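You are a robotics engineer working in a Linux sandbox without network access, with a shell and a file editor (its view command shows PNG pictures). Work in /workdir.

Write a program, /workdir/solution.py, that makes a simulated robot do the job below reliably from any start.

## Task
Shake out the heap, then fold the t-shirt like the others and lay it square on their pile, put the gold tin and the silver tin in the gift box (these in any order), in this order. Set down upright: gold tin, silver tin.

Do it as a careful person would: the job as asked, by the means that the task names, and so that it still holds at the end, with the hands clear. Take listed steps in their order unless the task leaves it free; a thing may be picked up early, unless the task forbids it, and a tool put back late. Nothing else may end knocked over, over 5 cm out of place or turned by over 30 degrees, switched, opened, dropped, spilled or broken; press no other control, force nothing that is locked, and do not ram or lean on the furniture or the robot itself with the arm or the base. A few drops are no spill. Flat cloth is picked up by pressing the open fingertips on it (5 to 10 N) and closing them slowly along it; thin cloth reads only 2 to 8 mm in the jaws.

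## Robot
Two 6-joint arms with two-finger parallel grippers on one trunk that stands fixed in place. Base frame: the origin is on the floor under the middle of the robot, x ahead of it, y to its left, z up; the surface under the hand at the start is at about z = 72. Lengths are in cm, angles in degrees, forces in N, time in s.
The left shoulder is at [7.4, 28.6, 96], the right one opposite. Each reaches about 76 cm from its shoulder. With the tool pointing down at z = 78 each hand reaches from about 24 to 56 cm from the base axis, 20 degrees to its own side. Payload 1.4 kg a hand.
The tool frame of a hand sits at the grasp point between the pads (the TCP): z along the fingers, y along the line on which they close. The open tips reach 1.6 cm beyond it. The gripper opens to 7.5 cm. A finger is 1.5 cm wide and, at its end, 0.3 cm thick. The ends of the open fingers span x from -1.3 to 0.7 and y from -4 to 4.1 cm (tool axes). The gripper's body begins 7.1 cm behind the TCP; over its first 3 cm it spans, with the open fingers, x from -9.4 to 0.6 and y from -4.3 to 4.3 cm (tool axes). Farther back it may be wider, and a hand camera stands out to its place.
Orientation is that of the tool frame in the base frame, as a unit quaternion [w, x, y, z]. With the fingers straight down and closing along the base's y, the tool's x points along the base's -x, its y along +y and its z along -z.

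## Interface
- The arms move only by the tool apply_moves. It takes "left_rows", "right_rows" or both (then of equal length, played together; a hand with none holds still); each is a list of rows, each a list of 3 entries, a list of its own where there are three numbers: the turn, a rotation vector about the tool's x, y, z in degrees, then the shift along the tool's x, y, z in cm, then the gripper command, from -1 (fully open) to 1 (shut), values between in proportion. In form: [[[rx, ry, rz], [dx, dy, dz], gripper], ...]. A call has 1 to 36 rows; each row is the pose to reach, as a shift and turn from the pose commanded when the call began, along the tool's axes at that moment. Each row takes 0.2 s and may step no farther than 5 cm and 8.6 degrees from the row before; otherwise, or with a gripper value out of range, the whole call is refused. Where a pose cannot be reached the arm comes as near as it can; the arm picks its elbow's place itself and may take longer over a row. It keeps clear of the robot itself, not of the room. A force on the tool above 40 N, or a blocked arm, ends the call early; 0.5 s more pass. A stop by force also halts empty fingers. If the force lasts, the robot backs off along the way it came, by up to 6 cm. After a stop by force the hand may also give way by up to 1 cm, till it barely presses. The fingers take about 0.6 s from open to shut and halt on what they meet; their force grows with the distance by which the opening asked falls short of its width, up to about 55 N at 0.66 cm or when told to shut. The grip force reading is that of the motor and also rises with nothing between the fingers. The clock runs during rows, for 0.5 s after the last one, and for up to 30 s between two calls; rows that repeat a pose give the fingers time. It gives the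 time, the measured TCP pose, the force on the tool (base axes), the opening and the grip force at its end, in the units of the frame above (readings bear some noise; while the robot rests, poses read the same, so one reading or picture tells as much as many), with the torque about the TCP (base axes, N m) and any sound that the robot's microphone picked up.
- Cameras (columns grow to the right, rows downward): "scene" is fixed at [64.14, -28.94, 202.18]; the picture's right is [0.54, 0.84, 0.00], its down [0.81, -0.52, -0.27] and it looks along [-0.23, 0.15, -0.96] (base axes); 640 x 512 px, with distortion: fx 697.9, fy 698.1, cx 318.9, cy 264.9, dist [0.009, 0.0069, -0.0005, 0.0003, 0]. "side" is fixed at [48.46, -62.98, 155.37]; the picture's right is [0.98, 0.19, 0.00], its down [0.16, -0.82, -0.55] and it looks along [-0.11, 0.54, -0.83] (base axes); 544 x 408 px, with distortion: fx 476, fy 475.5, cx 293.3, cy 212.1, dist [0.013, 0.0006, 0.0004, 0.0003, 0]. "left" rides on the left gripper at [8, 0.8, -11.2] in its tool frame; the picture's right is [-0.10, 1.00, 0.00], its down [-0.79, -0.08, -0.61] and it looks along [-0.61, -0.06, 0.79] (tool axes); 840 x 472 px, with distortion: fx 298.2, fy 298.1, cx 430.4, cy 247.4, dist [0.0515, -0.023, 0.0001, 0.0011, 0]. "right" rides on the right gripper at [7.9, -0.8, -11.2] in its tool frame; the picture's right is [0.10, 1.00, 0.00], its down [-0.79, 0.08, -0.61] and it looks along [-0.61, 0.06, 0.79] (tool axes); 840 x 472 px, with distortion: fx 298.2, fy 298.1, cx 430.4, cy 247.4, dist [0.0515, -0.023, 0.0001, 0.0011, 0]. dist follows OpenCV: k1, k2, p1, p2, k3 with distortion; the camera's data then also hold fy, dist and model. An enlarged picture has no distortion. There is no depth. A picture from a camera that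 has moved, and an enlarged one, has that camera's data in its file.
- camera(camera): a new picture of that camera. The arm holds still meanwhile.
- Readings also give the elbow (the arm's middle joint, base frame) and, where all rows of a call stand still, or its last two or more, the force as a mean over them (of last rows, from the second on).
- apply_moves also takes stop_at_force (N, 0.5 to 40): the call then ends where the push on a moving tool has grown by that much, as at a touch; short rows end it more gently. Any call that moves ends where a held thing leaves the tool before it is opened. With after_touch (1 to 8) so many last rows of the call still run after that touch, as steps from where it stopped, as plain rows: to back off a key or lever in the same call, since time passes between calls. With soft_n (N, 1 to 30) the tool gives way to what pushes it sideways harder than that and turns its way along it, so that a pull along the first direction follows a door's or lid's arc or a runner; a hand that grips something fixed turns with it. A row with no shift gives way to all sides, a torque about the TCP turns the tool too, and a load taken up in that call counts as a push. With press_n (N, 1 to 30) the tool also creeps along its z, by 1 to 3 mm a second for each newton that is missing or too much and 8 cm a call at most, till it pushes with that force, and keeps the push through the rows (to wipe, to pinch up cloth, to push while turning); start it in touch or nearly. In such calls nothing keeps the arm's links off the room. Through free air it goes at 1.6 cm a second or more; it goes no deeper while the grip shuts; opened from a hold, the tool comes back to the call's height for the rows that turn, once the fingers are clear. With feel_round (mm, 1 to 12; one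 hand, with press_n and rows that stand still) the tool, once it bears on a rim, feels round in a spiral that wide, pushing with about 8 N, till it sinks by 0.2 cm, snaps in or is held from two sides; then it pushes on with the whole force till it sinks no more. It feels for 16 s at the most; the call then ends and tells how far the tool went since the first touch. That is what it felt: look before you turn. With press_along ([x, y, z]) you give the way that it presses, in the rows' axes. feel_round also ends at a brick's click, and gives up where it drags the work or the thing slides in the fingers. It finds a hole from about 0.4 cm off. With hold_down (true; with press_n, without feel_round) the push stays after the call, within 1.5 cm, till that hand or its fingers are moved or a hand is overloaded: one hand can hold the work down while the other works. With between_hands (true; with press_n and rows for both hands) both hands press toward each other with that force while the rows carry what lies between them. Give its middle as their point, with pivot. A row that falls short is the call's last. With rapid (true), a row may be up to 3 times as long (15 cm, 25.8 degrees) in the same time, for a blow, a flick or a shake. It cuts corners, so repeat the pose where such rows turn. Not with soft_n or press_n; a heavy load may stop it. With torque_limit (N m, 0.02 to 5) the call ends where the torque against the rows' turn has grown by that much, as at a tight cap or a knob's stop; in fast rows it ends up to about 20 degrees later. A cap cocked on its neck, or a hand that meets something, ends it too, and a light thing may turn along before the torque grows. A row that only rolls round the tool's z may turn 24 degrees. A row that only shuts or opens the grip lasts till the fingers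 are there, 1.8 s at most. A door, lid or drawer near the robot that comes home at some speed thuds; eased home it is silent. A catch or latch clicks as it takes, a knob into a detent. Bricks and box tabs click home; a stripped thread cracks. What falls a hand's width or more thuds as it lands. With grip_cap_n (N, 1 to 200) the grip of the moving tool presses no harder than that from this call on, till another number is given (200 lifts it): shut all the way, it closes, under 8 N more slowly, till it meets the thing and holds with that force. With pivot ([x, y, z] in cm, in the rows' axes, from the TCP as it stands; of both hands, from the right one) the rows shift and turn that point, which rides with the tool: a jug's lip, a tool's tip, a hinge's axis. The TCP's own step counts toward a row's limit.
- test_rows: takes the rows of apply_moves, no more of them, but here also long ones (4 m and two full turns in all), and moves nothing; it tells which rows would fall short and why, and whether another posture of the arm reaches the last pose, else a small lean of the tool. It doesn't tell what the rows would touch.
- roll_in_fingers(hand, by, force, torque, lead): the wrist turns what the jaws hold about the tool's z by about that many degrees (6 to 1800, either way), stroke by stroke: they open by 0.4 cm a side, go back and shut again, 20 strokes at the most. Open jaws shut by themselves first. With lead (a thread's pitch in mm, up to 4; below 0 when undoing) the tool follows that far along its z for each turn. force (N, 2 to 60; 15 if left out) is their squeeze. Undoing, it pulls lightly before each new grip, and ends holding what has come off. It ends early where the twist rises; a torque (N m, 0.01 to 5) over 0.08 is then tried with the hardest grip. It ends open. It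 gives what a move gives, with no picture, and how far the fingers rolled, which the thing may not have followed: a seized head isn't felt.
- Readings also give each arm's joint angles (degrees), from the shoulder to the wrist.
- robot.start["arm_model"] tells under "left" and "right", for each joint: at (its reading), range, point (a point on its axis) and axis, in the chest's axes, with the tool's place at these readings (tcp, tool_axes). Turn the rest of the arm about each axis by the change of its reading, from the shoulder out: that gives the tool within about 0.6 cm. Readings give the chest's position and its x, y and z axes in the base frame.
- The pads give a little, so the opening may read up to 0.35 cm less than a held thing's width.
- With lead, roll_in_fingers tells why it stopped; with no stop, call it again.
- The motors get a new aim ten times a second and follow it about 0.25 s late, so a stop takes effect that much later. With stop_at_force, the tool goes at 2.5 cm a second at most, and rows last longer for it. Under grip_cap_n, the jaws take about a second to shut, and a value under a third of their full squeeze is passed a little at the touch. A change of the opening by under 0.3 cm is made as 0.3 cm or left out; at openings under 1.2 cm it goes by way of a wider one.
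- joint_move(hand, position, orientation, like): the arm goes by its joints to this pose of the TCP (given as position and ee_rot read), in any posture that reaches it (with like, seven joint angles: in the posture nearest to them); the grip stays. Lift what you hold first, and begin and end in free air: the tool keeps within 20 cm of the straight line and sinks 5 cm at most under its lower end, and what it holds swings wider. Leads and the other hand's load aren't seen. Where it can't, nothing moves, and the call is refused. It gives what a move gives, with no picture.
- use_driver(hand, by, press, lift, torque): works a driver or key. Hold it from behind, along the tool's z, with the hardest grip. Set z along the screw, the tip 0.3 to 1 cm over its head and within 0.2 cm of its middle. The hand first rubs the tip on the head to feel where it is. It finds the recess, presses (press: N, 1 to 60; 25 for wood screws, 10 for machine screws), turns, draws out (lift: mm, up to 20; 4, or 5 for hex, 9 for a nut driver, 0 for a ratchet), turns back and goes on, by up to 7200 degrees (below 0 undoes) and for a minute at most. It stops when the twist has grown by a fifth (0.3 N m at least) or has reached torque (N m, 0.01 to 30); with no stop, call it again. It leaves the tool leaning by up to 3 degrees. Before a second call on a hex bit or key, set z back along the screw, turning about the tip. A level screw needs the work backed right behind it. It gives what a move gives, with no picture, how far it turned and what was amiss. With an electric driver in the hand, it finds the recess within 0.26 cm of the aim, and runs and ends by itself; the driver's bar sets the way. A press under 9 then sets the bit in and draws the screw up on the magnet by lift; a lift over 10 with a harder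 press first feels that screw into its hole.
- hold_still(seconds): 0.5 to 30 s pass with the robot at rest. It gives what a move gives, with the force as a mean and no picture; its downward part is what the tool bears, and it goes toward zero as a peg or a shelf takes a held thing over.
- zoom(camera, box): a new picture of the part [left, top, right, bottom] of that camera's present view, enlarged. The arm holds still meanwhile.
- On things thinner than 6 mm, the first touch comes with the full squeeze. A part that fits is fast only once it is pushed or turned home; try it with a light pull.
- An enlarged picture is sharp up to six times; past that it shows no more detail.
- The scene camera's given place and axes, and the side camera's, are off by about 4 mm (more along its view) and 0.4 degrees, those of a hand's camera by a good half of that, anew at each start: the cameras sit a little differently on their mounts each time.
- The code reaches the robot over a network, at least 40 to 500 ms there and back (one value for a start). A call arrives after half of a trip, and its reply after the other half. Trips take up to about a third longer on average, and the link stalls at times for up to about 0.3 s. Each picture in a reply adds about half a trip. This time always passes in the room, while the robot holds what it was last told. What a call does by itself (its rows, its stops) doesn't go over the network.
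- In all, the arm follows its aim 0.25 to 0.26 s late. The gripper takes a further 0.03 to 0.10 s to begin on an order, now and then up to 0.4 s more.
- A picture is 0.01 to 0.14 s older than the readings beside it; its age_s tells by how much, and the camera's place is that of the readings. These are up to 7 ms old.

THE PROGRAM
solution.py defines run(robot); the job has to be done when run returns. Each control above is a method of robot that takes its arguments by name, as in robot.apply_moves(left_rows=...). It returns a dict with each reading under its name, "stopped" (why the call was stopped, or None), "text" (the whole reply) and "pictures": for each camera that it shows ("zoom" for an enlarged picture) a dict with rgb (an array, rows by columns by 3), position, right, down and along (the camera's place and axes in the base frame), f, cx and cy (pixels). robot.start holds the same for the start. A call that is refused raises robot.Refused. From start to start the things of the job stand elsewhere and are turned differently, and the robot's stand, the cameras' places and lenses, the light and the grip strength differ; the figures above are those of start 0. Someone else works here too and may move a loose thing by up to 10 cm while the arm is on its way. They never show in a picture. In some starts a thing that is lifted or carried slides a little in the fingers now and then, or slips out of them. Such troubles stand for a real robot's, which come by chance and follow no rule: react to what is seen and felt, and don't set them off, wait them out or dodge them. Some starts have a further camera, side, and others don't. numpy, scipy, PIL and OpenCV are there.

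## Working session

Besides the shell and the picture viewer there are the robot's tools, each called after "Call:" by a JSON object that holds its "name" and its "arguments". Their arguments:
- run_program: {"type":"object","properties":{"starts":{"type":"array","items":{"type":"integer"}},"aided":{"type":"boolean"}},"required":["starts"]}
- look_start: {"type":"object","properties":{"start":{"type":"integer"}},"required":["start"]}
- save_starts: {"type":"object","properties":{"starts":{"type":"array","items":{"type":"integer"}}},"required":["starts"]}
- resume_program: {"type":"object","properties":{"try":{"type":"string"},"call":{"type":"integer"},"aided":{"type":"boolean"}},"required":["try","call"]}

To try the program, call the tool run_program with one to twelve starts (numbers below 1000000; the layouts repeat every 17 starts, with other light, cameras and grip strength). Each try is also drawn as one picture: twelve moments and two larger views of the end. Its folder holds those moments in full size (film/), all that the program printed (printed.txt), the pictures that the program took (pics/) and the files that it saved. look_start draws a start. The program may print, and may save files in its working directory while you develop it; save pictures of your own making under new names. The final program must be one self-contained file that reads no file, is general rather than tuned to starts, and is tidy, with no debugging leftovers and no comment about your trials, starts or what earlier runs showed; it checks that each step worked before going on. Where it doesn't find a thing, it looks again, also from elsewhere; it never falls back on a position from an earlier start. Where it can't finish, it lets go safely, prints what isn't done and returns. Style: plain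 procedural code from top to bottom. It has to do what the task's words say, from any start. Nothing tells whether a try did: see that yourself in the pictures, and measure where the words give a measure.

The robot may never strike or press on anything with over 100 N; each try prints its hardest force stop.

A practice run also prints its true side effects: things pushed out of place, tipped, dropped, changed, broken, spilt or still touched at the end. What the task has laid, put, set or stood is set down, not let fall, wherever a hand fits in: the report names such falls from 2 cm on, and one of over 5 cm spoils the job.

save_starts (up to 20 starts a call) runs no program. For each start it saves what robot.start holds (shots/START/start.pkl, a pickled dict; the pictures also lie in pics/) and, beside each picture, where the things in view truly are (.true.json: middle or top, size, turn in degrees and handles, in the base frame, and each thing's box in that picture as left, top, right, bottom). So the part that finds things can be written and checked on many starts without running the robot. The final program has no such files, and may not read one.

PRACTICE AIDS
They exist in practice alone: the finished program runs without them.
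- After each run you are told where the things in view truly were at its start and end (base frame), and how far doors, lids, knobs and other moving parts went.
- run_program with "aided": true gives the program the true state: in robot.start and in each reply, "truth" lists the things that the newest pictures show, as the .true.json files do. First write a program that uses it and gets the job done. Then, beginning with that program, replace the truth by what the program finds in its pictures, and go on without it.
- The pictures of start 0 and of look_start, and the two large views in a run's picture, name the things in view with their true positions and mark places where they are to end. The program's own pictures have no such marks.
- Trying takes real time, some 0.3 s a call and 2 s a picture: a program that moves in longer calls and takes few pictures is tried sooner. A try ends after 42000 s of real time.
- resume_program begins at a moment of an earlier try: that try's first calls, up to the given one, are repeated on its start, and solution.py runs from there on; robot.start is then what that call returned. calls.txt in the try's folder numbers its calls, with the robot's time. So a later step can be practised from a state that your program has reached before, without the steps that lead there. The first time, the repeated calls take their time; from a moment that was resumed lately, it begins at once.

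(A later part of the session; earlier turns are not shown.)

```bash
cd /workdir && cat src/a_motion.py src/b_vision.py
```

```text
import math

import cv2
import numpy as np
from scipy.optimize import least_squares
from scipy.spatial.transform import Rotation

TABLE = 72.0
HANDS = ('left', 'right')
SIDE = {'left': 1, 'right': -1}
OTHER = {'left': 'right', 'right': 'left'}
JOINT_LOW = (-148, -88, 2, -88, 2, -118)
JOINT_HIGH = (173, 118, 175, 88, 178, 118)
UPPER_ARM, FOREARM = 26.4, 25.22
JOINT_STIFFNESS = np.array([8000, 8000, 1000])  # shoulder, elbow, wrist in N cm per radian

# A hand's pose is [x, y, z, bearing, tilt, roll, opening]: the fingers lean by
# tilt from straight down toward the bearing; with roll 0 the jaws close level.
X, Y, Z, BEARING, TILT, ROLL, OPENING = range(7)
aimed = {}
reading = {}
place = {}


class Failed(Exception):
    pass


# ---------------------------------------------------------------- geometry

def unit(degrees):
    return np.array([math.cos(math.radians(degrees)), math.sin(math.radians(degrees))])


def heading(v):
    return math.degrees(math.atan2(v[1], v[0]))


def wrap(degrees, period=360.0):
    return (degrees + period / 2) % period - period / 2


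def tool_axes(bearing, tilt, roll):
    cb, sb, ct, st, cr, sr = (f(math.radians(a)) for a in (bearing, tilt, roll) for f in (math.cos, math.sin))
    x, y = (-ct * cb, -ct * sb, -st), (-sb, cb, 0.0)
    return ([cr * a - sr * b for a, b in zip(x, y)], [cr * b + sr * a for a, b in zip(x, y)],
            [st * cb, st * sb, -ct])


def rotation(pose):
    return np.array(tool_axes(*pose[BEARING:OPENING])).T


def posture(hand, pose):
    """The joint angles at a pose in radians, and the cm left to the stretched arm."""
    side = SIDE[hand]
    x, _, z = tool_axes(*pose[BEARING:OPENING])
    wrist = [pose[i] - 4.4 * x[i] - 16.63 * z[i] - o for i, o in enumerate((6, 30 * side, 96))]
    swing = math.atan2(wrist[1], wrist[0])
    c, s = math.cos(swing), math.sin(swing)
    sideways = math.asin(max(-1, min(1, c * z[1] - s * z[0])))
    pitch = math.atan2(-z[2], c * z[0] + s * z[1])
    pitch += 2 * math.pi * (pitch < -math.pi / 2)
    out = math.hypot(wrist[0], wrist[1]) - 7.4 * math.cos(pitch) - 2
    up = wrist[2] + 7.4 * math.sin(pitch)
    spare = UPPER_ARM + FOREARM - math.hypot(out, up)
    span = min(max(math.hypot(out, up), 2.0), UPPER_ARM + FOREARM - 1e-6)
    shoulder = math.atan2(out, up) - math.acos((UPPER_ARM ** 2 + span ** 2 - FOREARM ** 2) / (2 * UPPER_ARM * span))
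    elbow = math.pi + 0.24 - math.acos((UPPER_ARM ** 2 + FOREARM ** 2 - span ** 2) / (2 * UPPER_ARM * FOREARM))
    x0 = (-math.sin(pitch) * c, -math.sin(pitch) * s, -math.cos(pitch))
    y0 = (z[1] * x0[2] - z[2] * x0[1], z[2] * x0[0] - z[0] * x0[2], z[0] * x0[1] - z[1] * x0[0])
    roll = math.atan2(sum(a * b for a, b in zip(x, y0)), sum(a * b for a, b in zip(x, x0)))
    return (-side * swing, shoulder, elbow, pitch - shoulder - elbow + math.pi / 2,
            math.pi / 2 + side * sideways, -side * roll), spare


def joint_margin(hand, pose):
    """Degrees left to the nearest joint limit or to the stretched arm."""
    joints, spare = posture(hand, pose)
    return min(5 * spare, *(min(math.degrees(q) - low, high - math.degrees(q))
                            for q, low, high in zip(joints, JOINT_LOW, JOINT_HIGH)))


def pressing(hand, pose, force):
    """The pose to command so that the soft arm stays at this one and presses down with that force."""
    (swing, shoulder, elbow, wrist, _, _), _ = posture(hand, pose)
    along = unit(-SIDE[hand] * math.degrees(swing))
    tcp = np.array([(pose[:2] - (6, 30 * SIDE[hand])) @ along, pose[Z]])
    joints = np.cumsum([(2, 96), UPPER_ARM * np.array([math.sin(shoulder), math.cos(shoulder)]),
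                        FOREARM * np.array([math.sin(shoulder + elbow - 0.24), math.cos(shoulder + elbow - 0.24)])], 0)
    arms = tcp - joints
    turns = force * arms[:, 0] / JOINT_STIFFNESS
    command = shifted(pose, (*(along * (turns @ arms[:, 1])), -turns @ arms[:, 0]))
    command[TILT] -= math.degrees(turns.sum())
    return command


def outward(hand, point):
    return heading((point[0] - 6, point[1] - 30 * SIDE[hand]))


def with_reach(hand, pose, margin=6):
    """The pose with the nearest tilt that the arm reaches, or None."""
    trial = [float(v) for v in pose]
    for change in range(0, 111, 2):
        for tilt in (pose[TILT] + change, pose[TILT] - change):
            trial[TILT] = tilt
            if min(-10, pose[TILT]) <= tilt <= 110 and joint_margin(hand, trial) > margin:
                return np.array(trial)
    return None


def at(hand, point, bearing=None, tilt=0, roll=0, opening=None):
    """A pose within reach; close to the trunk the fingers lean back so that the wrist clears it."""
    if tilt == 0 and abs(point[1]) < 40:
        tilt = np.interp(point[0], (25, 31), (-12, 0))
    pose = np.array([*point, outward(hand, point) if bearing is None else bearing, tilt, roll,
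                     np.nan if opening is None else opening], float)
    for margin in (13, 8, 3):
        reached = with_reach(hand, pose, margin)
        if reached is not None:
            return reached
    return pose


def shifted(pose, by=(0, 0, 0), opening=None):
    pose = np.array(pose, float)
    pose[:3] += by
    if opening is not None:
        pose[OPENING] = opening
    return pose


# ------------------------------------------------------------------ motion

def position(hand):
    return np.array(reading[hand + '_position'], float)


def gap(hand):
    return reading[hand + '_grip_width']


def yaw_of(hand):
    return aimed[hand][BEARING] + aimed[hand][ROLL]


def measured_axes(hand):
    w, x, y, z = reading[hand + '_ee_rot']
    return Rotation.from_quat([x, y, z, w]).as_matrix()


def take_measured_pose(hand):
    axes, ahead = measured_axes(hand), outward(hand, position(hand))
    bearing = ahead + wrap(heading(axes[:2, 2]) - ahead, 180)
    tilt = math.degrees(math.atan2(axes[:2, 2] @ unit(bearing), -axes[2, 2]))
    plain = np.array(tool_axes(bearing, tilt, 0))
    roll = math.degrees(math.atan2(-axes[:, 0] @ plain[1], axes[:, 0] @ plain[0]))
    opening = aimed[hand][OPENING] if hand in aimed else gap(hand)
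    aimed[hand] = np.array([*position(hand), bearing, tilt, wrap(bearing + roll - ahead) + ahead - bearing, opening])


def as_rows(hand, poses):
    base = rotation(aimed[hand]).T
    return [[Rotation.from_matrix(base @ rotation(p)).as_rotvec(degrees=True).tolist(),
             (base @ (p[:3] - aimed[hand][:3])).tolist(), float(np.clip(1 - p[OPENING] / 3.75, -1, 1))] for p in poses]


def reaches(robot, hand, *poses):
    rows = as_rows(hand, [shifted(pose, opening=aimed[hand][OPENING]) for pose in poses])
    return 'short' not in robot.test_rows(**{hand + '_rows': rows})['text']


def play(robot, rows, **options):
    """Plays one pose a row for each hand; False if the rows were cut short."""
    count = len(next(iter(rows.values())))
    for first in range(0, count, 36):
        arguments = {}
        for hand, poses in rows.items():
            arguments[hand + '_rows'] = as_rows(hand, poses[first:first + 36])
            aimed[hand] = poses[first:first + 36][-1].copy()
        reading.update(robot.apply_moves(**arguments, **options))
        leeway = 3 if 'out of reach' in reading['text'] else 9
        astray = any(np.linalg.norm(position(hand) - aimed[hand][:3]) > leeway for hand in rows)
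        if reading['stopped'] or astray:
            for hand in rows:
                turning = astray or np.abs(rows[hand][first] - aimed[hand])[BEARING:OPENING].max() > 1
                if turning:
                    take_measured_pose(hand)
                aimed[hand][:3] = position(hand)
            return False
    return True


def plan(legs, step, turn):
    """Rows along straight legs, each a dict of poses, with the tilt kept within reach."""
    hands = [hand for hand in HANDS if any(hand in leg for leg in legs)]
    now = {hand: aimed[hand] for hand in hands}
    rows = {hand: [] for hand in hands}
    for leg in legs:
        goal = {hand: np.where(np.isnan(leg.get(hand, now[hand])), now[hand], leg.get(hand, now[hand]))
                for hand in hands}
        parts = 1 + int(max(np.abs((goal[h] - now[h])[:OPENING] / [3, 3, 3, 8, 8, 8]).max() for h in hands))
        tracks, effort = {}, np.zeros(parts)
        for hand in hands:
            track = np.linspace(now[hand], goal[hand], parts + 1)
            for pose in track[1:]:
                reached = with_reach(hand, pose, np.interp(pose[Z] - TABLE, (6, 10), (3, 9)))
                if reached is not None:
                    pose[TILT] = reached[TILT]
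            turns = Rotation.from_matrix([rotation(pose) for pose in track])
            effort = np.maximum(effort, np.maximum(np.linalg.norm(np.diff(track[:, :3], axis=0), axis=1) / step,
                                                   np.degrees((turns[:-1].inv() * turns[1:]).magnitude()) / turn))
            tracks[hand] = track
        effort = np.concatenate([[0], np.cumsum(effort + 1e-6)])
        moments = np.linspace(0, effort[-1], max(int(math.ceil(effort[-1])), leg.get('rows', 1)) + 1)[1:]
        for hand in hands:
            rows[hand] += list(np.stack([np.interp(moments, effort, column) for column in tracks[hand].T], 1))
            now[hand] = tracks[hand][-1]
    return rows


def move(robot, *legs, step=4.7, turn=7.9, **options):
    """Moves along the legs from where the hands are read to be, which takes out the arms' sag."""
    hands = [hand for hand in HANDS if any(hand in leg for leg in legs)]
    for hand in hands:
        askew = Rotation.from_matrix(measured_axes(hand).T @ rotation(aimed[hand])).magnitude()
        if askew > math.radians(4.5) and np.linalg.norm(reading[hand + '_ft_force']) < 3:
            take_measured_pose(hand)
        aimed[hand][:3] = position(hand)
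    done = play(robot, plan(legs, step, turn), **options)
    if 'other arm' in reading['text']:
        play(robot, plan([{hand: here(hand, (0, 4 * SIDE[hand], 0)) for hand in hands}], step, turn))
    elif not done and "robot's body" in reading['text']:
        play(robot, plan([{hand: here(hand) + (3, 0, 2, 0, -10, 0, 0) for hand in hands}], step, turn))
    return done


def go(robot, *legs, **options):
    if not move(robot, *legs, **options):
        raise Failed('a move was cut short')


def here(hand, by=(0, 0, 0), opening=None):
    return shifted([*position(hand), *aimed[hand][BEARING:]], by, opening)


def parked(hand, opening=None):
    return at(hand, (26, 42, 100) if hand == 'left' else (22, -54, 100), opening=opening)


def park(robot, *hands):
    for _ in range(3 * bool(hands)):
        lifts = {hand: here(hand, (0, 0, max(0, 88 - position(hand)[2]))) for hand in hands}
        if move(robot, lifts, {hand: parked(hand) for hand in hands}):
            return


def facing(hand, point, yaw, tilt=0, bearing=None):
    """The jaws close across yaw; the fingers lean outward as far as the reach asks."""
    ahead = outward(hand, point)
    bearing = ahead if bearing is None else bearing
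    return at(hand, point, bearing, tilt, ahead + np.clip(wrap(yaw - ahead), -102, 108) - bearing)


def tips_on(pose, z):
    """The pose shifted so that its fingertips, not its grasp point, are over its place and at this height."""
    return shifted(pose, np.array([0, 0, z + 0.3 - pose[Z]]) - 1.6 * rotation(pose)[:, 2])


def let_go(robot, *hands, opening=3):
    move(robot, {hand: here(hand, (0, 0, 0.3), opening) for hand in hands})
    move(robot, {hand: here(hand, (0, 0, 10)) for hand in hands})


# ------------------------------------------------------------------ vision
# Pictures are redrawn as maps of a level plane; what a camera doesn't show is NaN.

PIXELS = 4
MAP_X, MAP_Y = np.meshgrid(np.arange(-40, 100, 1 / PIXELS), np.arange(-110, 70, 1 / PIXELS), indexing='ij')
MAP = np.stack([MAP_X, MAP_Y], -1).astype(np.float32)


def turned(points, degrees):
    c, s = unit(degrees)
    return np.asarray(points, float) @ np.array([[c, s], [-s, c]])


def distance(a, b):
    return np.linalg.norm(np.asarray(a)[..., :2] - np.asarray(b)[..., :2], axis=-1)


def project(picture, points):
    offset = np.asarray(points, np.float32) - np.float32(picture['position'])
    depth = offset @ np.float32(picture['along'])
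    depth = np.where(depth < 1, np.nan, depth)
    x, y = offset @ np.float32(picture['right']) / depth, offset @ np.float32(picture['down']) / depth
    k1, k2, p1, p2, k3 = picture.get('dist', (0, 0, 0, 0, 0))
    r2 = x * x + y * y
    scale = np.where(r2 > 3.2, np.nan, 1 + r2 * (k1 + r2 * (k2 + r2 * k3)))
    u = x * scale + 2 * p1 * x * y + p2 * (r2 + 2 * x * x)
    v = y * scale + p1 * (r2 + 2 * y * y) + 2 * p2 * x * y
    return np.stack([picture['cx'] + picture['f'] * u, picture['cy'] + picture.get('fy', picture['f']) * v], -1)


def balanced(rgb):
    """The colours scaled so that the light table is white."""
    rgb = cv2.GaussianBlur(rgb, (0, 0), 0.7).astype(np.float32)
    some = rgb[::4, ::4].reshape(-1, 3)
    some = some[some.min(1) > 0.6 * some.max(1)]
    return rgb / np.median(some[some.sum(1) >= np.percentile(some.sum(1), 60)], 0)


def blank_gripper(picture, hand):
    half = gap(hand) / 2
    finger = [(0.9, -0.2, 1.9), (0.9, 0.5, 1.9), (-1.5, -0.2, 1.9), (1, 3.4, -5), (1, -0.3, -6), (-5, -0.3, -4)]
    parts = [[(x, side * (half + y), z) for x, y, z in finger] for side in (1, -1)]
    parts.append([(x, side * max(4.6, half + 3.2), z) for side in (1, -1) for x, z in ((1, -5.8), (-1, -9), (-6, -4))])
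    for part in parts:
        pixels = project(picture, position(hand) + np.array(part) @ measured_axes(hand).T)
        outline = cv2.convexHull(np.int32(pixels[~np.isnan(pixels).any(1)]))
        cv2.fillConvexPoly(picture['colour'], outline, (np.nan,) * 3)


def snap(robot, camera):
    picture = dict(robot.camera(camera=camera)['pictures'][camera])
    picture['colour'] = balanced(picture['rgb'])
    if camera in HANDS:
        blank_gripper(picture, camera)
    return picture


def top_view(picture, z):
    pixels = project(picture, np.dstack([MAP, np.full_like(MAP[..., 0], z)]))
    return cv2.remap(picture['colour'], np.nan_to_num(pixels, nan=-99).astype(np.float32), None, cv2.INTER_LINEAR,
                     borderValue=(np.nan,) * 3)


def known(view):
    return ~np.isnan(view[..., 0])


def teal(view):
    r, g, b = np.moveaxis(view, -1, 0)
    return (g - r > 0.18 * (g + r)) & (b > 0.8 * g) & (b < 1.2 * g) & (g > 0.05)


def red(view):
    r, g, b = np.moveaxis(view, -1, 0)
    return (r > 1.7 * g) & (r > 1.7 * b) & (g < 1.45 * b) & (r > 0.12)


def ochre(view):
    """The gold tin, the wooden board and the badge on the shirts."""
    r, g, b = np.moveaxis(view, -1, 0)
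    return (r > 1.45 * b) & (g > 1.2 * b) & (r > 1.03 * g) & (r < 1.7 * g) & (r > 0.15)


def pale(view, least=0.6):
    return (view.min(-1) > 0.75 * view.max(-1)) & (view.mean(-1) > least)


def morph(mask, operation, radius):
    size = 2 * int(round(radius * PIXELS)) + 1
    disc = cv2.getStructuringElement(cv2.MORPH_ELLIPSE, (size, size))
    return cv2.morphologyEx(mask.astype(np.uint8), operation, disc) > 0


def patches(mask, least):
    """The connected patches of at least that area, largest first, with their holes filled."""
    outlines = cv2.findContours(mask.astype(np.uint8), cv2.RETR_EXTERNAL, cv2.CHAIN_APPROX_NONE)[0]
    outlines = [o for o in outlines if cv2.contourArea(o) >= least * PIXELS ** 2]
    return [cv2.drawContours(np.zeros(mask.shape, np.uint8), [o], -1, 1, -1) > 0
            for o in sorted(outlines, key=cv2.contourArea, reverse=True)]


def sample(image, points):
    index = np.round((np.asarray(points) - MAP[0, 0]) * PIXELS).astype(int)
    return image[np.clip(index[..., 0], 0, image.shape[0] - 1), np.clip(index[..., 1], 0, image.shape[1] - 1)]


def grid(reach):
    steps = np.arange(-int(reach * PIXELS), int(reach * PIXELS) + 1) / PIXELS
    return np.stack(np.meshgrid(steps, steps, indexing='ij'), -1)


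def depth_in(points, centre, angle, size):
    """How far the points lie inside a rectangle; below zero outside it."""
    return np.min(np.array(size) / 2 - abs(turned(points - np.asarray(centre), -angle)), -1)


def fit_rectangle(score, size, near, reach, angles, band=1.5):
    """The centre, angle and quality of the rectangle with most score inside and least outside its border.

    Only a band along the border counts; with none, the whole inside does.
    """
    offsets = grid(int(math.hypot(*size) / 2 + 2))
    near = np.round(np.asarray(near[:2], float) * PIXELS) / PIXELS
    window = np.nan_to_num(sample(score, near + grid(offsets.max() + reach))).astype(np.float32)

    def best_at(angle):
        depth = depth_in(offsets, (0, 0), angle, size)
        kernel = np.float32(np.clip(3 * depth, -1, 1) * np.clip(band - abs(depth), 0, 1) if band else depth > 0)
        response = cv2.matchTemplate(window, kernel, cv2.TM_CCORR) / abs(kernel).sum()
        return near + grid(reach).reshape(-1, 2)[response.argmax()], float(angle), float(response.max())

    rough = max(map(best_at, angles), key=lambda fit: fit[2])
    return max(map(best_at, rough[1] + np.arange(-3, 3.1, 0.5)), key=lambda fit: fit[2])


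# ------------------------------------------------------ tray, box and tins

TRAY_SIZE, TRAY_FLOOR = (27.0, 15.0), 72.4
BOX_SIZE, BOX_FLOOR, BOX_RIM = (12.5, 12.5), 72.8, 77.4
TIN_RADIUS, TIN_HEIGHT = 2.05, 5.8


def footprint(picture, colour, low, high):
    """1 under an upright thing of this colour, -1 beside it and 0 where the picture doesn't tell."""
    views = [top_view(picture, z) for z in (low, high)]
    beside = (known(views[0]) & ~colour(views[0])) | (known(views[1]) & ~colour(views[1]))
    return (colour(views[0]) & colour(views[1])).astype(np.float32) - beside


def find_box(picture, near=None):
    score = footprint(picture, red, TRAY_FLOOR + 0.2, BOX_RIM)
    guesses = [MAP[patch].mean(0) for patch in patches(score > 0, 40)[:4]] if near is None else [near]
    fits = [fit_rectangle(score, BOX_SIZE, guess, 11, range(-45, 45, 5)) for guess in guesses]
    best = max(fits, key=lambda fit: fit[2], default=None)
    return best if best and best[2] > (0.62 if near is None else 0.35) else None


def find_tray(picture, near, angles):
    view = top_view(picture, TRAY_FLOOR + 0.3)
    around = view.mean(-1)[(distance(MAP, near) < 24) & pale(view, 0.3)]
    light = np.percentile(around, 70) if len(around) else 1
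    score = np.clip((0.68 - view.mean(-1) / light) / 0.15, -1, 1) * (view.min(-1) > 0.6 * view.max(-1))
    fit = fit_rectangle(score, TRAY_SIZE, near, 12, angles)
    return fit if fit[2] > 0.25 else None


def find_tin(picture, kind, near, reach):
    """The middle of the gold or the silver tin, from the outline of its lid, sides and foot, or None."""
    eye, lid = np.array(picture['position']), TRAY_FLOOR + TIN_HEIGHT
    view = top_view(picture, lid)
    slopes = np.stack(np.gradient(cv2.GaussianBlur(np.log(view + 0.1), (0, 0), 0.6), axis=(0, 1)), -1)
    spots = np.round(np.asarray(near[:2]) * PIXELS) / PIXELS + grid(reach)

    def edge(angle, depth):
        points = eye[:2] + (spots + TIN_RADIUS * unit(angle) - eye[:2]) * (eye[2] - lid) / (eye[2] - lid + depth)
        slope = np.nan_to_num(sample(slopes, points))
        across, along = (np.linalg.norm(slope @ unit(angle + turn), axis=-1) for turn in (0, 90))
        return (across - along) / (np.hypot(across, along) + 0.05)

    outline = [(angle, 0) for angle in range(0, 360, 15)]
    if eye[2] < lid + 30:
        front = heading(eye[:2] - near[:2])
        outline += [(front + side * 80, depth) for side in (1, -1) for depth in (1, 2, 3, 4, 5)]
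        outline += [(front + angle, TIN_HEIGHT) for angle in range(-75, 76, 15)]
    colour = ochre(view) if kind == 'gold' else pale(view, 0.15 if eye[2] < lid + 30 else 0.42)
    share = np.mean([sample(colour, spots + 1.4 * unit(angle)) for angle in range(0, 360, 30)], 0)
    score = np.mean([edge(*point) for point in outline], 0) * np.clip(share / 0.6, 0, 1)
    log('tin', kind, score.max())
    return spots[score > 0.95 * score.max()].mean(0) if score.max() > 0.25 else None


def find_edge(view, tray):
    """The direction across the table's near edge and the edge's distance from the robot's axis."""
    shade = np.where(pale(view, 0.2), np.log(view.mean(-1) + 0.05), np.nan)
    along = np.arange(-45, 45, 0.5)[:, None]
    steps = []
    for angle in range(round(tray[1]) - 28, round(tray[1]) + 29):
        across = tray[0] @ unit(angle) + np.arange(-32, -10, 0.25)[:, None, None]
        lines = sample(shade, across * unit(angle) + (along + tray[0] @ unit(angle + 90)) * unit(angle + 90))
        rises = np.clip(np.minimum(lines[6:], lines[5:-1]) - np.maximum(lines[:-6], lines[1:-5]), -0.2, 0.2)
        seam = np.clip(lines[5:-1] - np.fmin(lines[2:-4], lines[3:-3]), 0, 0.2)
        score = np.nansum((rises + seam) * (lines[6:] > -0.35), 1)
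        steps.append((score.max(), angle, float(across[score.argmax() + 3, 0, 0])))
    return max(steps)[1:]


# ----------------------------------------------------------- pile and table

PILE_SIZE, PILE_TOP = (24.4, 21.5), 78.8
BOARD_SIZE, BOARD_TOP = (30.0, 25.0), 72.6


def cloth_colour(view):
    """The shirts' teal with their print."""
    plain = teal(view)
    return plain | (known(view) & morph(plain, cv2.MORPH_CLOSE, 0.75))


def badge(view):
    return morph(ochre(view) & morph(teal(view), cv2.MORPH_CLOSE, 5), cv2.MORPH_OPEN, 0.5)


def find_pile(picture, near=None):
    """The middle of the pile and the direction from its badge to its collar, or None."""
    score = footprint(picture, lambda view: cloth_colour(view) | badge(view), BOARD_TOP + 1, PILE_TOP - 1)
    if near is None:
        board = morph(ochre(top_view(picture, BOARD_TOP)), cv2.MORPH_OPEN, 0.25)
        found = patches(score > 0, 200)
        if not found:
            return None
        near = MAP[max(found, key=lambda patch: (morph(patch, cv2.MORPH_DILATE, 5) & ~patch & board).sum())].mean(0)
    centre, angle, quality = fit_rectangle(score, (23, 23), near, 9, range(-45, 45, 5))
    mark = badge(top_view(picture, PILE_TOP)) & (depth_in(MAP, centre, angle, (23, 23)) > 0)
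    if quality < 0.2 or mark.sum() < 4 * PIXELS ** 2:
        return None
    upward = heading(centre - MAP[mark].mean(0))
    return fit_rectangle(score, PILE_SIZE, centre, 3, upward + wrap(angle - upward, 90) + np.arange(-5, 6, 5))


def arm_shadow(picture, z):
    """The part of the map that the arms hide from a fixed camera."""
    shadow = np.zeros(MAP_X.shape, np.uint8)
    eye = np.array(picture['position'])
    for hand in HANDS:
        axes = measured_axes(hand)
        wrist = position(hand) - 4.4 * axes[:, 0] - 14 * axes[:, 2]
        elbow = np.array(reading[hand + '_elbow'])
        chain = [(6, 30 * SIDE[hand], 96), elbow, wrist - 8 * axes[:, 2], wrist, wrist + axes @ (12, 0, 2)]
        for point in np.vstack([np.linspace(a, b, 10) for a, b in zip(chain, chain[1:])]):
            scale = (eye[2] - z) / max(eye[2] - point[2], 10)
            row, column = (eye[:2] + (point[:2] - eye[:2]) * scale - MAP[0, 0]) * PIXELS
            cv2.circle(shadow, (int(column), int(row)), int(6 * scale * PIXELS), 1, -1)
    return shadow > 0


def overview(robot, z, wanted):
    """The scene camera's map, filled in from the side camera where it lacks something wanted."""
    view = np.full((*MAP_X.shape, 3), np.nan, np.float32)
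    for camera in ('scene', 'side'):
        if camera in place['cameras'] and (wanted & ~known(view)).sum() > 8 * PIXELS ** 2:
            picture = snap(robot, camera)
            more = top_view(picture, z)
            fresh = ~known(view) & (~arm_shadow(picture, z) | cloth_colour(more) | badge(more))
            view[fresh] = more[fresh]
    return view
```

```bash
cd /workdir && cat src/d_cloth.py
```

```text
# ----------------------------------------------------------- seeing the shirt

CLOTH = TABLE + 0.5
SHIRT_WIDTH = 34.6
WORD = 13.7  # the length of the word that is printed on the chest


def see_shirt(robot, level=CLOTH):
    """A map of the table and the shirt's patch on it."""
    zone = (MAP_X > place['edge'] - 1) & (depth_in(MAP, *place['pile'][:2], BOARD_SIZE) < -1)
    view = overview(robot, level, (abs(MAP_X - 52) < 14) & (abs(MAP_Y - place['middle']) < 22))
    for hand in (None, *HANDS):
        if hand and not holds(hand):
            more = top_view(look_at(robot, hand, (48, 25 * SIDE[hand] - 15), 38), level)
            view = np.where(np.isnan(more), view, more)
            park(robot, hand)
        found = patches(morph(cloth_colour(view) | badge(view), cv2.MORPH_CLOSE, 0.5) & zone, 60)
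        if found:
            dump('shirt', view, found[:1])
            return view, found[0]
    raise Failed('the shirt was not found')


def tip_of(shirt, direction, hand=None):
    """The outermost point of the cloth in this direction, of those that the hand reaches."""
    points = MAP[shirt & place['free']]
    if not len(points):
        raise Failed('no part of the shirt lies free')
    beyond = np.maximum(distance(points, (6, 30 * SIDE[hand])) - 64, 0) if hand else 0
    return points[np.argmax(points @ unit(direction) - 3 * beyond)]


def hem_corners(view, shirt):
    """The corners of a straight, square-ended far edge as long as the hem, or None."""
    bare = known(view) & ~shirt
    for turn in (0, 20, -20):
        corners = {hand: tip_of(shirt, turn + 35 * SIDE[hand]) for hand in HANDS}
        left, right = corners.values()
        angle = heading(left - right) - 90
        line = np.linspace(left, right, 30)[3:-3]
        straight = not (sample(bare, line - 2.5 * unit(angle)) | sample(shirt, line + 3.5 * unit(angle))).any()
        square = all(not sample(shirt, tip + turned((-8, 4 * SIDE[hand]), angle))
                     and not sample(bare, tip + turned((-9, -4 * SIDE[hand]), angle)) for hand, tip in corners.items())
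        log('hem?', distance(left, right), straight, square)
        plain = not chest_is_up(view, shirt & (MAP_X > line[:, 0].mean() - 16))
        if 27 < distance(left, right) < 39 and abs(angle) < 30 and line[:, 0].mean() > 46 and straight and square and plain:
            return corners
    return None


def collar_of_open_shirt(view, shirt):
    """Where the collar is if the shirt lies open, stretched away from the hands; else None."""
    def flaws(collar):
        down, across = collar[0] - MAP_X, abs(MAP_Y - collar[1])
        body = (across < SHIRT_WIDTH / 2 - 2.5) & (down > np.maximum(2.5, across - 5)) & (down < 26)
        around = (across > 29) | (down < 0.45 * across - 5)
        return ((body & pale(view, 0.55) & ~shirt).sum() + (around & shirt).sum()) / PIXELS ** 2

    top = tip_of(shirt, 0)[0]
    collar = min((np.array([top, place['middle'] + aside]) for aside in (0, 1.5, -1.5, 3, -3)), key=flaws)
    log('collar', collar, flaws(collar))
    return collar if flaws(collar) < 12 and max(54, place['edge'] + 23) < top < 67 else None


def lettering(view, shirt, rough):
    """The middle of what shows of the word on the chest, the direction toward the collar and the word's length."""
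    inside = morph(shirt, cv2.MORPH_ERODE, 0.75) & known(view) & ~morph(badge(view), cv2.MORPH_DILATE, 1)
    plain = view[inside & teal(view), 0]
    found = plain.size and patches(morph(inside & (view[..., 0] > np.median(plain) + 0.2), cv2.MORPH_CLOSE, 1), 8)
    if not found:
        return np.zeros(2), rough, 0
    points = MAP[found[0]]
    upward = rough + wrap(heading(np.linalg.svd(points - points.mean(0), full_matrices=False)[2][1]) - rough, 180)
    local = turned(points, -upward)
    log('word', np.ptp(local, axis=0), upward, rough)
    return turned((np.median(local[:, 0]), (local[:, 1].min() + local[:, 1].max()) / 2), upward), upward, np.ptp(local[:, 1])


def chest_of(view, shirt, rough):
    chest, upward, length = lettering(view, shirt, rough)
    if abs(length - WORD) > 2.5 or abs(upward - rough) > 25:
        raise Failed('the chest does not lie flat')
    return chest, upward


def chest_is_up(view, shirt):
    warm = (view[..., 0] > 1.15 * view[..., 2]) & (view[..., 0] > 0.35)
    return (warm & morph(shirt, cv2.MORPH_ERODE, 1)).sum() > PIXELS ** 2


def creases(view, chest, upward):
    """The area of the dark creases round the word on the chest."""
    light = view[teal(view) & (depth_in(MAP, chest, upward, (13, 13)) > 0), 1]
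    return (light < 0.78 * np.median(light)).sum() / PIXELS ** 2


def straight_edge(shirt, rough):
    """The middle, outward direction and length of the straight edge that faces about this way."""
    border = MAP[shirt & ~morph(shirt, cv2.MORPH_ERODE, 0.25)]
    border = border[sample(shirt, border - 2 * unit(rough)) & ~sample(shirt, border + 1.5 * unit(rough))]
    heights = [border @ unit(angle) for angle in rough + np.arange(-24, 25, 2)]
    points = border[max((abs(h - level) < 0.8 for h in heights for level in h[::4]), key=np.sum)]
    along = np.linalg.svd(points - points.mean(0), full_matrices=False)[2][0]
    low, high = np.percentile((points - points.mean(0)) @ along, (1, 99))
    return points.mean(0) + along * (low + high) / 2, rough + wrap(heading(along) + 90 - rough, 180), high - low


def end_of(shirt, start, direction):
    """Where the cloth ends on the way from a point on it."""
    line = start + np.arange(0, 45, 0.125)[:, None] * unit(direction)
    return line[np.argmin(sample(shirt, line))]


# ---------------------------------------------------------- handling the shirt

misfit = {hand: np.zeros(2) for hand in HANDS}  # from the map to a hand's own readings, as last measured


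def holds(hand):
    return aimed[hand][OPENING] == 0 and gap(hand) > 0.06


def fingertips(hand):
    return position(hand)[:2] + 1.6 * rotation(aimed[hand])[:2, 2]


def carry(robot, *legs, **options):
    go(robot, *legs, **options)
    if not all(holds(hand) for hand in HANDS if hand in legs[-1]):
        raise Failed('the shirt slipped out')


def measure_misfit(robot, hand, view, spot, level):
    """How far from its place on the map the hand's own camera sees the cloth round the spot."""
    near, reach = np.round(spot * PIXELS) / PIXELS, 4.5
    seen = sample(top_view(snap(robot, hand), level), near + grid(10))
    mapped = sample(view, near + grid(10 + reach))
    weight = np.exp(-distance(grid(10), (0, 0)) / 3.5) * known(seen)
    cost = sum(cv2.matchTemplate(np.float32(known(mapped) & (teal(mapped) == cloth)),
                                 np.float32(weight * (teal(seen) != cloth)), cv2.TM_CCORR) for cloth in (True, False))
    misfit[hand] = -grid(reach).reshape(-1, 2)[np.argmin(cost + 0.5 * distance(grid(reach), (0, 0)) ** 2)]
    log('misfit', hand, spot, misfit[hand], cost.min())
    if not teal(seen).any():
        raise Failed('the shirt is not where it was seen')
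    return misfit[hand]


def on_table(hand, spot, yaw=None, tilt=0):
    """The pose with both fingertips on the table round the spot."""
    bearing = outward(hand, spot) if yaw is None else yaw
    return tips_on(at(hand, (*spot, TABLE + 2), bearing, tilt), TABLE)


def pinch(robot, view, poses, width=3.0, force=6, pinned=(0, 0), level=CLOTH):
    """Looks from close above, presses the open fingertips on the cloth and closes them along it; False at a miss.

    The finger that lies in the pinned direction stays where it is while the other one closes.
    """
    spots = {hand: pose[:2] + 1.6 * rotation(pose)[:2, 2] for hand, pose in poses.items()}
    go(robot, *({hand: shifted(pose, (0, 0, up), 7.5) for hand, pose in poses.items()} for up in (10, 5)))
    poses = {hand: shifted(pose, (*measure_misfit(robot, hand, view, spots[hand], level), 0), width)
             for hand, pose in poses.items()}

    def jaws(opening, press, up=0):
        by = (*np.multiply(pinned, (width - opening) / 2), up)
        return {hand: pressing(hand, shifted(pose, by, opening), press) for hand, pose in poses.items()}

    move(robot, {**jaws(width, 0, 3.2), 'rows': 2})
    move(robot, poses, jaws(width, force - 1), {**jaws(width, force - 0.5), 'rows': 2},
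         {**jaws(0, force + 1), 'rows': round(3 + width)}, {**jaws(0, force - 1), 'rows': 3}, jaws(0, 0, 2.5), step=1.3)
    missed = [hand for hand in poses if not holds(hand) or gap(hand) > 1.3 + width / 4]
    if missed:
        let_go(robot, *missed)
    return not missed


def take_tip(robot, view, shirt, hand, tip, width=3.0, yaw=None):
    """Pinches the cloth just inside the tip, and farther in after a miss."""
    for reach in (4, 9, 14):
        spot = MAP[shirt & (distance(MAP, tip) < reach)].mean(0)
        if pinch(robot, view, {hand: on_table(hand, spot, yaw)}, width):
            return
    raise Failed('the fingers did not catch the cloth')


def abreast(centre, z, width, angle=0, jaws=12):
    """The hands side by side across the angle, turned toward each other by jaws."""
    return {hand: facing(hand, (*(centre + SIDE[hand] * width / 2 * unit(angle + 90)), z), angle - SIDE[hand] * jaws)
            for hand in HANDS}


def lifted(up, *hands):
    return {hand: here(hand, (0, 0, up)) for hand in hands}


def apart():
    return float(np.linalg.norm(position('left') - position('right')))


def set_down(robot):
    """Lays what the hands hold of the shirt on the free part of the table, and parks them."""
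    if all(map(holds, HANDS)):
        move(robot, {'left': here('left', opening=4), 'rows': 2}, {'left': here('left', (0, 6, 6))})
    park(robot, *(hand for hand in HANDS if not holds(hand)))
    for hand in filter(holds, HANDS):
        spot = (47, place['middle'] + 10)
        for _ in range(3):
            if move(robot, lifted(8, hand), {hand: at(hand, (spot[0], position(hand)[1], 132))},
                    {hand: at(hand, (*spot, 125))}, {hand: at(hand, (*spot, TABLE + 7))}):
                break
        let_go(robot, hand)
        park(robot, hand)
        place['on the pile'] = False


def shake(robot, *hands):
    play(robot, {hand: [shifted(aimed[hand], (0, 0, -10)), aimed[hand]] * 2 for hand in hands}, rapid=True)


# ------------------------------------------------------------- shaking it out

def take_heap(robot):
    _, heap = see_shirt(robot)
    depth = cv2.distanceTransform(np.uint8(heap), cv2.DIST_L2, 3)
    top = at('right', (*MAP[depth == depth.max()][0], TABLE + 5.5), opening=4)
    move(robot, {'right': shifted(top, (0, 0, 12))}, {'right': top, 'rows': 4}, {'right': shifted(top, opening=0)})


def draw_out(robot):
    """The right hand shakes the shirt and trails it over the table, which leaves a corner at the far end."""
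    x, start = max(42, place['edge'] + 13), min(place['middle'] + 20, 10)
    carry(robot, lifted(12, 'right'), {'right': at('right', (x, (start + position('right')[1]) / 2, 131))})
    shake(robot, 'right')
    carry(robot, {'right': at('right', (x, start, 126))}, {'right': at('right', (x, start - 51, TABLE + 5))})
    return see_shirt(robot)


def lower(robot, width):
    """Brings the hands down on the table, with the cloth between them slack."""
    near = max(place['edge'] + 7, 31)
    go(robot, abreast((near - 1, place['middle']), 80, width - 3), abreast((near, place['middle']), 76, width - 4))


def take_far_corners(robot):
    """Ends with two corners that lie far apart in the hands."""
    if all(map(holds, HANDS)):
        lower(robot, max(apart(), 32))
    elif holds('left'):
        x = max(42, place['edge'] + 13)
        go(robot, lifted(8, 'left'), {'left': at('left', (x, place['middle'], 125))},
           {'left': at('left', (x, place['middle'] + 18, TABLE + 4))})
    if holds('left'):
        let_go(robot, 'left')
    park(robot, *(hand for hand in HANDS if not holds(hand)))
    if not holds('right'):
        view, shirt = see_shirt(robot)
        take_tip(robot, view, shirt, 'right', tip_of(shirt, -70, 'right'), 4)
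    for wanted in (52, 42, 0):
        view, shirt = draw_out(robot)
        tip = tip_of(shirt, 90)
        hand = 'left' if distance(tip, position('right')) > wanted + 2 else 'right'
        log('strip', distance(tip, position('right')), 'held', which(position('right')), 'tip', which(tip))
        if hand == 'right':
            let_go(robot, 'right')
        take_tip(robot, view, shirt, hand, tip, 4)
        if hand == 'left':
            return


def pull_taut(robot):
    carry(robot, lifted(8, *HANDS), abreast((48, place['middle']), 123, max(apart() - 2, 36)))
    while reading['right_ft_force'][1] - reading['left_ft_force'][1] < 7 and apart() < 53:
        carry(robot, abreast((48, place['middle']), 123, apart() + 4.5))
    log('spread', apart(), reading['right_ft_force'][1] - reading['left_ft_force'][1])
    return apart() - 1


def spread(robot, width, far, drop):
    """Both hands shake the hanging shirt and lay it on the table from far away toward the robot."""
    shake(robot, *HANDS)
    carry(robot, abreast((far, place['middle']), TABLE + drop, width), {'rows': 2},
          abreast((far - 33, place['middle']), TABLE + drop - 31, width), step=4)
    view = see_shirt(robot)
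    log('LAID', width, [which(position(hand)) for hand in HANDS])
    return view


def swap_hands(robot):
    """Turns the shirt round: both sleeves are laid to the left and each is taken by the other hand."""
    near = np.array([max(place['edge'] + 5, 32), min(place['middle'] + 22, 10)])
    far = np.array([56, near[1] - 9])
    carry(robot, abreast((46, place['middle']), 121, 28),
          *({'left': at('left', (near[0], y, z), tilt=32), 'right': at('right', (far[0], y - 9, z))}
            for y, z in ((-18, 116), (near[1] - 19, 93), (near[1], 76))))
    let_go(robot, *HANDS)
    park(robot, *HANDS)
    for hand, spot, way, yaw in (('right', near, 113, 0), ('left', far, 45, None)):
        view, shirt = see_shirt(robot)
        tip = tip_of(shirt & (distance(MAP, spot) < distance(MAP[shirt], spot).min() + 8), way)
        log('swap', which(tip))
        take_tip(robot, view, shirt, hand, tip, yaw=yaw)
        if hand == 'right':
            carry(robot, lifted(6, 'right'), {'right': facing('right', (near[0] + 1, far[1] - 21, 82), 0)})


def take_hem(robot):
    """The hands take turns at the farthest tip till they hold the sleeves, which lays the hem out straight.

    The hem is taken once it lies with the chest up.
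    """
    hand, tips, swaps = None, 0, 0
    while tips < 4 and swaps < 4:
        width = pull_taut(robot)
        view, shirt = spread(robot, width, np.clip(place['edge'] + 35, 61, 67), 41)
        corners, tip = hem_corners(view, shirt), tip_of(shirt, 0)
        if corners and not chest_is_up(view, shirt):
            swap_hands(robot)
            hand, swaps = None, swaps + 1
            continue
        lower(robot, width)
        hand = OTHER[hand] if hand else min(HANDS, key=lambda hand: distance(tip, position(hand)))
        if not corners and not reaches(robot, hand, on_table(hand, tip - (4, SIDE[hand]))):
            hand = OTHER[hand]
        for hand, tip in (corners or {hand: tip_of(shirt, 0, hand)}).items():
            log('take', hand, which(tip))
            let_go(robot, hand)
            take_tip(robot, view, shirt, hand, tip)
        if corners:
            return
        tips += 1
    raise Failed('the hem was not found')


def open_out(robot):
    """Ends with the shirt on its chest and the hem's corners in the hands; gives the collar's place."""
    take_far_corners(robot)
    take_hem(robot)
    for _ in range(3):
        carry(robot, lifted(8, *HANDS), abreast((48, place['middle']), 123, SHIRT_WIDTH - 2))
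        view, shirt = spread(robot, SHIRT_WIDTH - 2, np.clip(place['edge'] + 28, 58, 61), 49)
        collar = collar_of_open_shirt(view, shirt)
        if collar is not None and not chest_is_up(view, shirt):
            return collar
    raise Failed('the shirt did not open out')


# -------------------------------------------------------------------- folding

def fold_in_half(robot, collar):
    """Lays the hem short of the collar, then as much farther as it takes to make the shirt as long as the others."""
    ends = dict.fromkeys(HANDS, collar - (4, 0))

    def hem(back, z, slack):
        return {hand: abreast(ends[hand] - (back, 0), z, SHIRT_WIDTH - slack, jaws=0)[hand] for hand in HANDS}

    carry(robot, hem(18, 93, 0.6), step=3)
    carry(robot, hem(3, 83, 0.6), hem(0, 77, 1.5), step=3)
    _, shirt = see_shirt(robot)
    fold, angle, _ = straight_edge(shirt, 180)
    top = MAP_X[shirt & (abs(MAP_Y - collar[1]) < 6)].max(initial=0)
    for hand in HANDS:
        excess = top - fold[0] + 0.17 * SIDE[hand] * np.clip(angle - 180, -5, 5) - (PILE_SIZE[0] - 2.8)
        ends[hand] = ends[hand] + (np.clip(2 * excess, 0, 7), 0)
    log('hem', top, fold, angle, ends)
    carry(robot, hem(0, 76.5, 2), step=2)
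    carry(robot, hem(0, 75, 2.6))
    let_go(robot, *HANDS)
    park(robot, *HANDS)


def see_half_fold(robot, rough):
    view, shirt = see_shirt(robot)
    middle, angle, length = straight_edge(shirt, rough)
    depths = [distance(end_of(shirt, start, angle + 180), start) + 2
              for start in middle + turned([(-2, -10), (-2, 0), (-2, 10)], angle)]
    log('HALF', middle, angle, length, depths)
    if length < 27 or min(depths) < 19 or max(depths) > 27.5:
        raise Failed('the fold across the shirt is crooked')
    return view, shirt, middle, angle


def turn_over(robot):
    """Lifts the halved shirt by its fold and draws it over the table's edge, which lays it smooth with the chest up."""
    view, shirt, middle, angle = see_half_fold(robot, 180)
    ends = {hand: end_of(shirt, middle + turned((-3, -15.3 * SIDE[hand]), angle), angle) for hand in HANDS}
    if not pinch(robot, view, {hand: on_table(hand, end, -90 * SIDE[hand]) for hand, end in ends.items()}, 4):
        raise Failed('the fingers did not catch the fold')
    edge, y = place['edge'], place['middle'] + 2
    brink, fold = max(edge - 8, 16), np.array([max(56.5, edge + 24.5), y + 2.5])
    low = np.interp(edge - brink, (3, 7), (93.5, 90))

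    def hands(centre, z, angle=0, slack=0):
        return abreast(centre, z, SHIRT_WIDTH - 1.6 - slack, angle, 90)

    carry(robot, hands((42, y - 2), 90, slack=2), hands((38, y), 101), step=3.5)
    move(robot, hands((brink, y), 101), hands((brink, y), low), step=3.5)
    carry(robot, hands((edge + 5, y), low - 2), hands((edge / 2 + 27, y), low - 7, 4), hands((49, y + 0.5), 78.5, 12),
          hands(fold - 2 * unit(20), 74.5, 20, 1), hands(fold, 74.2, 20, 2), hands(fold - 1.5 * unit(20), 74.2, 20, 3),
          step=2.5)
    let_go(robot, *HANDS)
    park(robot, *HANDS)


GRIP = {'left': 3.0, 'right': 18.3}  # where the hands hold the shirt's side, from the fold across it
ASLANT = -105  # the collar's direction while the folded shirt waits on the table


def take_side_line(robot):
    """Takes both ends of the line along which the shirt's left side is to be folded under."""
    view, shirt, _, angle = see_half_fold(robot, 20)
    chest, _ = chest_of(view, shirt, angle + 180)
    foot = end_of(shirt, chest + (PILE_SIZE[1] / 2 + 0.4) * unit(angle + 90), angle)
    log('side line', foot, chest)
    for hand, yaws, tilt in (('left', (0, -8, -16), 0), ('right', (0,), 22)):
        poses = [on_table(hand, foot - GRIP[hand] * unit(angle), angle + yaw, tilt) for yaw in yaws]
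        if not pinch(robot, view, {hand: min(poses, key=lambda pose: max(pose[TILT], 30))}, 7, 8):
            raise Failed('the fingers did not catch the side')
        if hand == 'left':
            carry(robot, {hand: tips_on(at(hand, (*fingertips(hand), TABLE + 4), -65, 32, 55), TABLE + 1.5)})


def side_line(target, out, up, taut=2.4):
    """The hands along a line that runs with the target's length, so far out from its middle and above it."""
    centre, direction, level = target
    poses = {}
    for hand in HANDS:
        spot = centre + turned((GRIP[hand] - PILE_SIZE[0] / 2 - SIDE[hand] * taut / 2, out), direction) + misfit[hand]
        ahead = outward(hand, spot)
        if hand == 'left':
            lean = (np.interp(level + up, (TABLE + 4, PILE_TOP + 2), (19, 36)), min(ahead, -55))
        else:
            lean = (20, ahead + np.interp(up, (12, 32), (50, 15)))
        yaw = yaw_of(hand) + wrap(direction - yaw_of(hand), 180)
        poses[hand] = tips_on(facing(hand, (*spot, level + up + 1), yaw, *lean), level + up)
    return poses


def fold_sides(robot, target, touch, swing):
    """Lays the hanging shirt away from the robot and then back over itself, so that both sides end up under the chest.

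    Where its lower side touches down sets the width at the collar, and how far the hands swing out that at the foot.
    """
    def line(*where):
        return side_line(target, *where)

    carry(robot, line(touch - 10, 35.5), {'rows': 2}, step=4)
    carry(robot, line(touch - 10, 34), line(touch, 24), line(swing - 0.5, 18.5), line(swing, 16.5), step=2.5)
    carry(robot, line(swing - 1.5, 10), line(5, 4.8), line(-5.4, 3.5), step=2.5)


def leave_folded(robot, target):
    """The fingers open on their way out, which smooths the cloth that they held."""
    carry(robot, side_line(target, -5.4, 2.2, 0.5))
    move(robot, {**{hand: shifted(pose, opening=5) for hand, pose in side_line(target, -10, 2.8, 0).items()}, 'rows': 4})
    move(robot, {hand: here(hand, (2, 0, 6)) for hand in HANDS}, step=2)
    park(robot, *HANDS)


def see_packet(robot):
    """The map, the folded shirt's patch on it, its direction, and its middle as seen from the word on its chest."""
    view, shirt = see_shirt(robot, TABLE + 1.5)
    chest, upward = chest_of(view, shirt, ASLANT)
    _, angle, _ = fit_rectangle(2.0 * shirt - 1, (24, 20), MAP[shirt].mean(0), 3, upward + np.arange(-5, 6, 5), 2.5)
    local = turned(MAP[shirt] - chest, -angle)
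    low, high = local.min(0), local.max(0)
    log('PACKET', chest, angle, 'print', upward, 'along', low[0], high[0], 'near', low[1], 'far', high[1],
        'fill', 100 * len(local) / PIXELS ** 2 / (high - low).prod(), 'crease', creases(view, chest, upward))
    zoom(robot, 'packet', chest, TABLE + 2, ('scene',))
    if abs(high[0] - low[0] - PILE_SIZE[0]) > 2.6 or abs(low[1] + PILE_SIZE[1] / 2) > 3 or creases(view, chest, upward) > 5:
        raise Failed('the folded shirt is not square')
    return view, shirt, chest, angle, (low[0] + high[0]) / 2, upward


def fold_on_table(robot):
    fold_in_half(robot, open_out(robot))
    turn_over(robot)
    target = np.array([max(place['edge'] + 14, 44), place['middle'] + 12]), ASLANT, TABLE
    try:
        take_side_line(robot)
        misfit.update(dict.fromkeys(HANDS, np.zeros(2)))
        carry(robot, lifted(8, *HANDS), side_line((target[0], ASLANT - 15, TABLE), 0, 27, 0.5), step=3)
        fold_sides(robot, target, 11, 17)
    except Failed:
        set_down(robot)
        raise
    leave_folded(robot, target)
    see_packet(robot)
```

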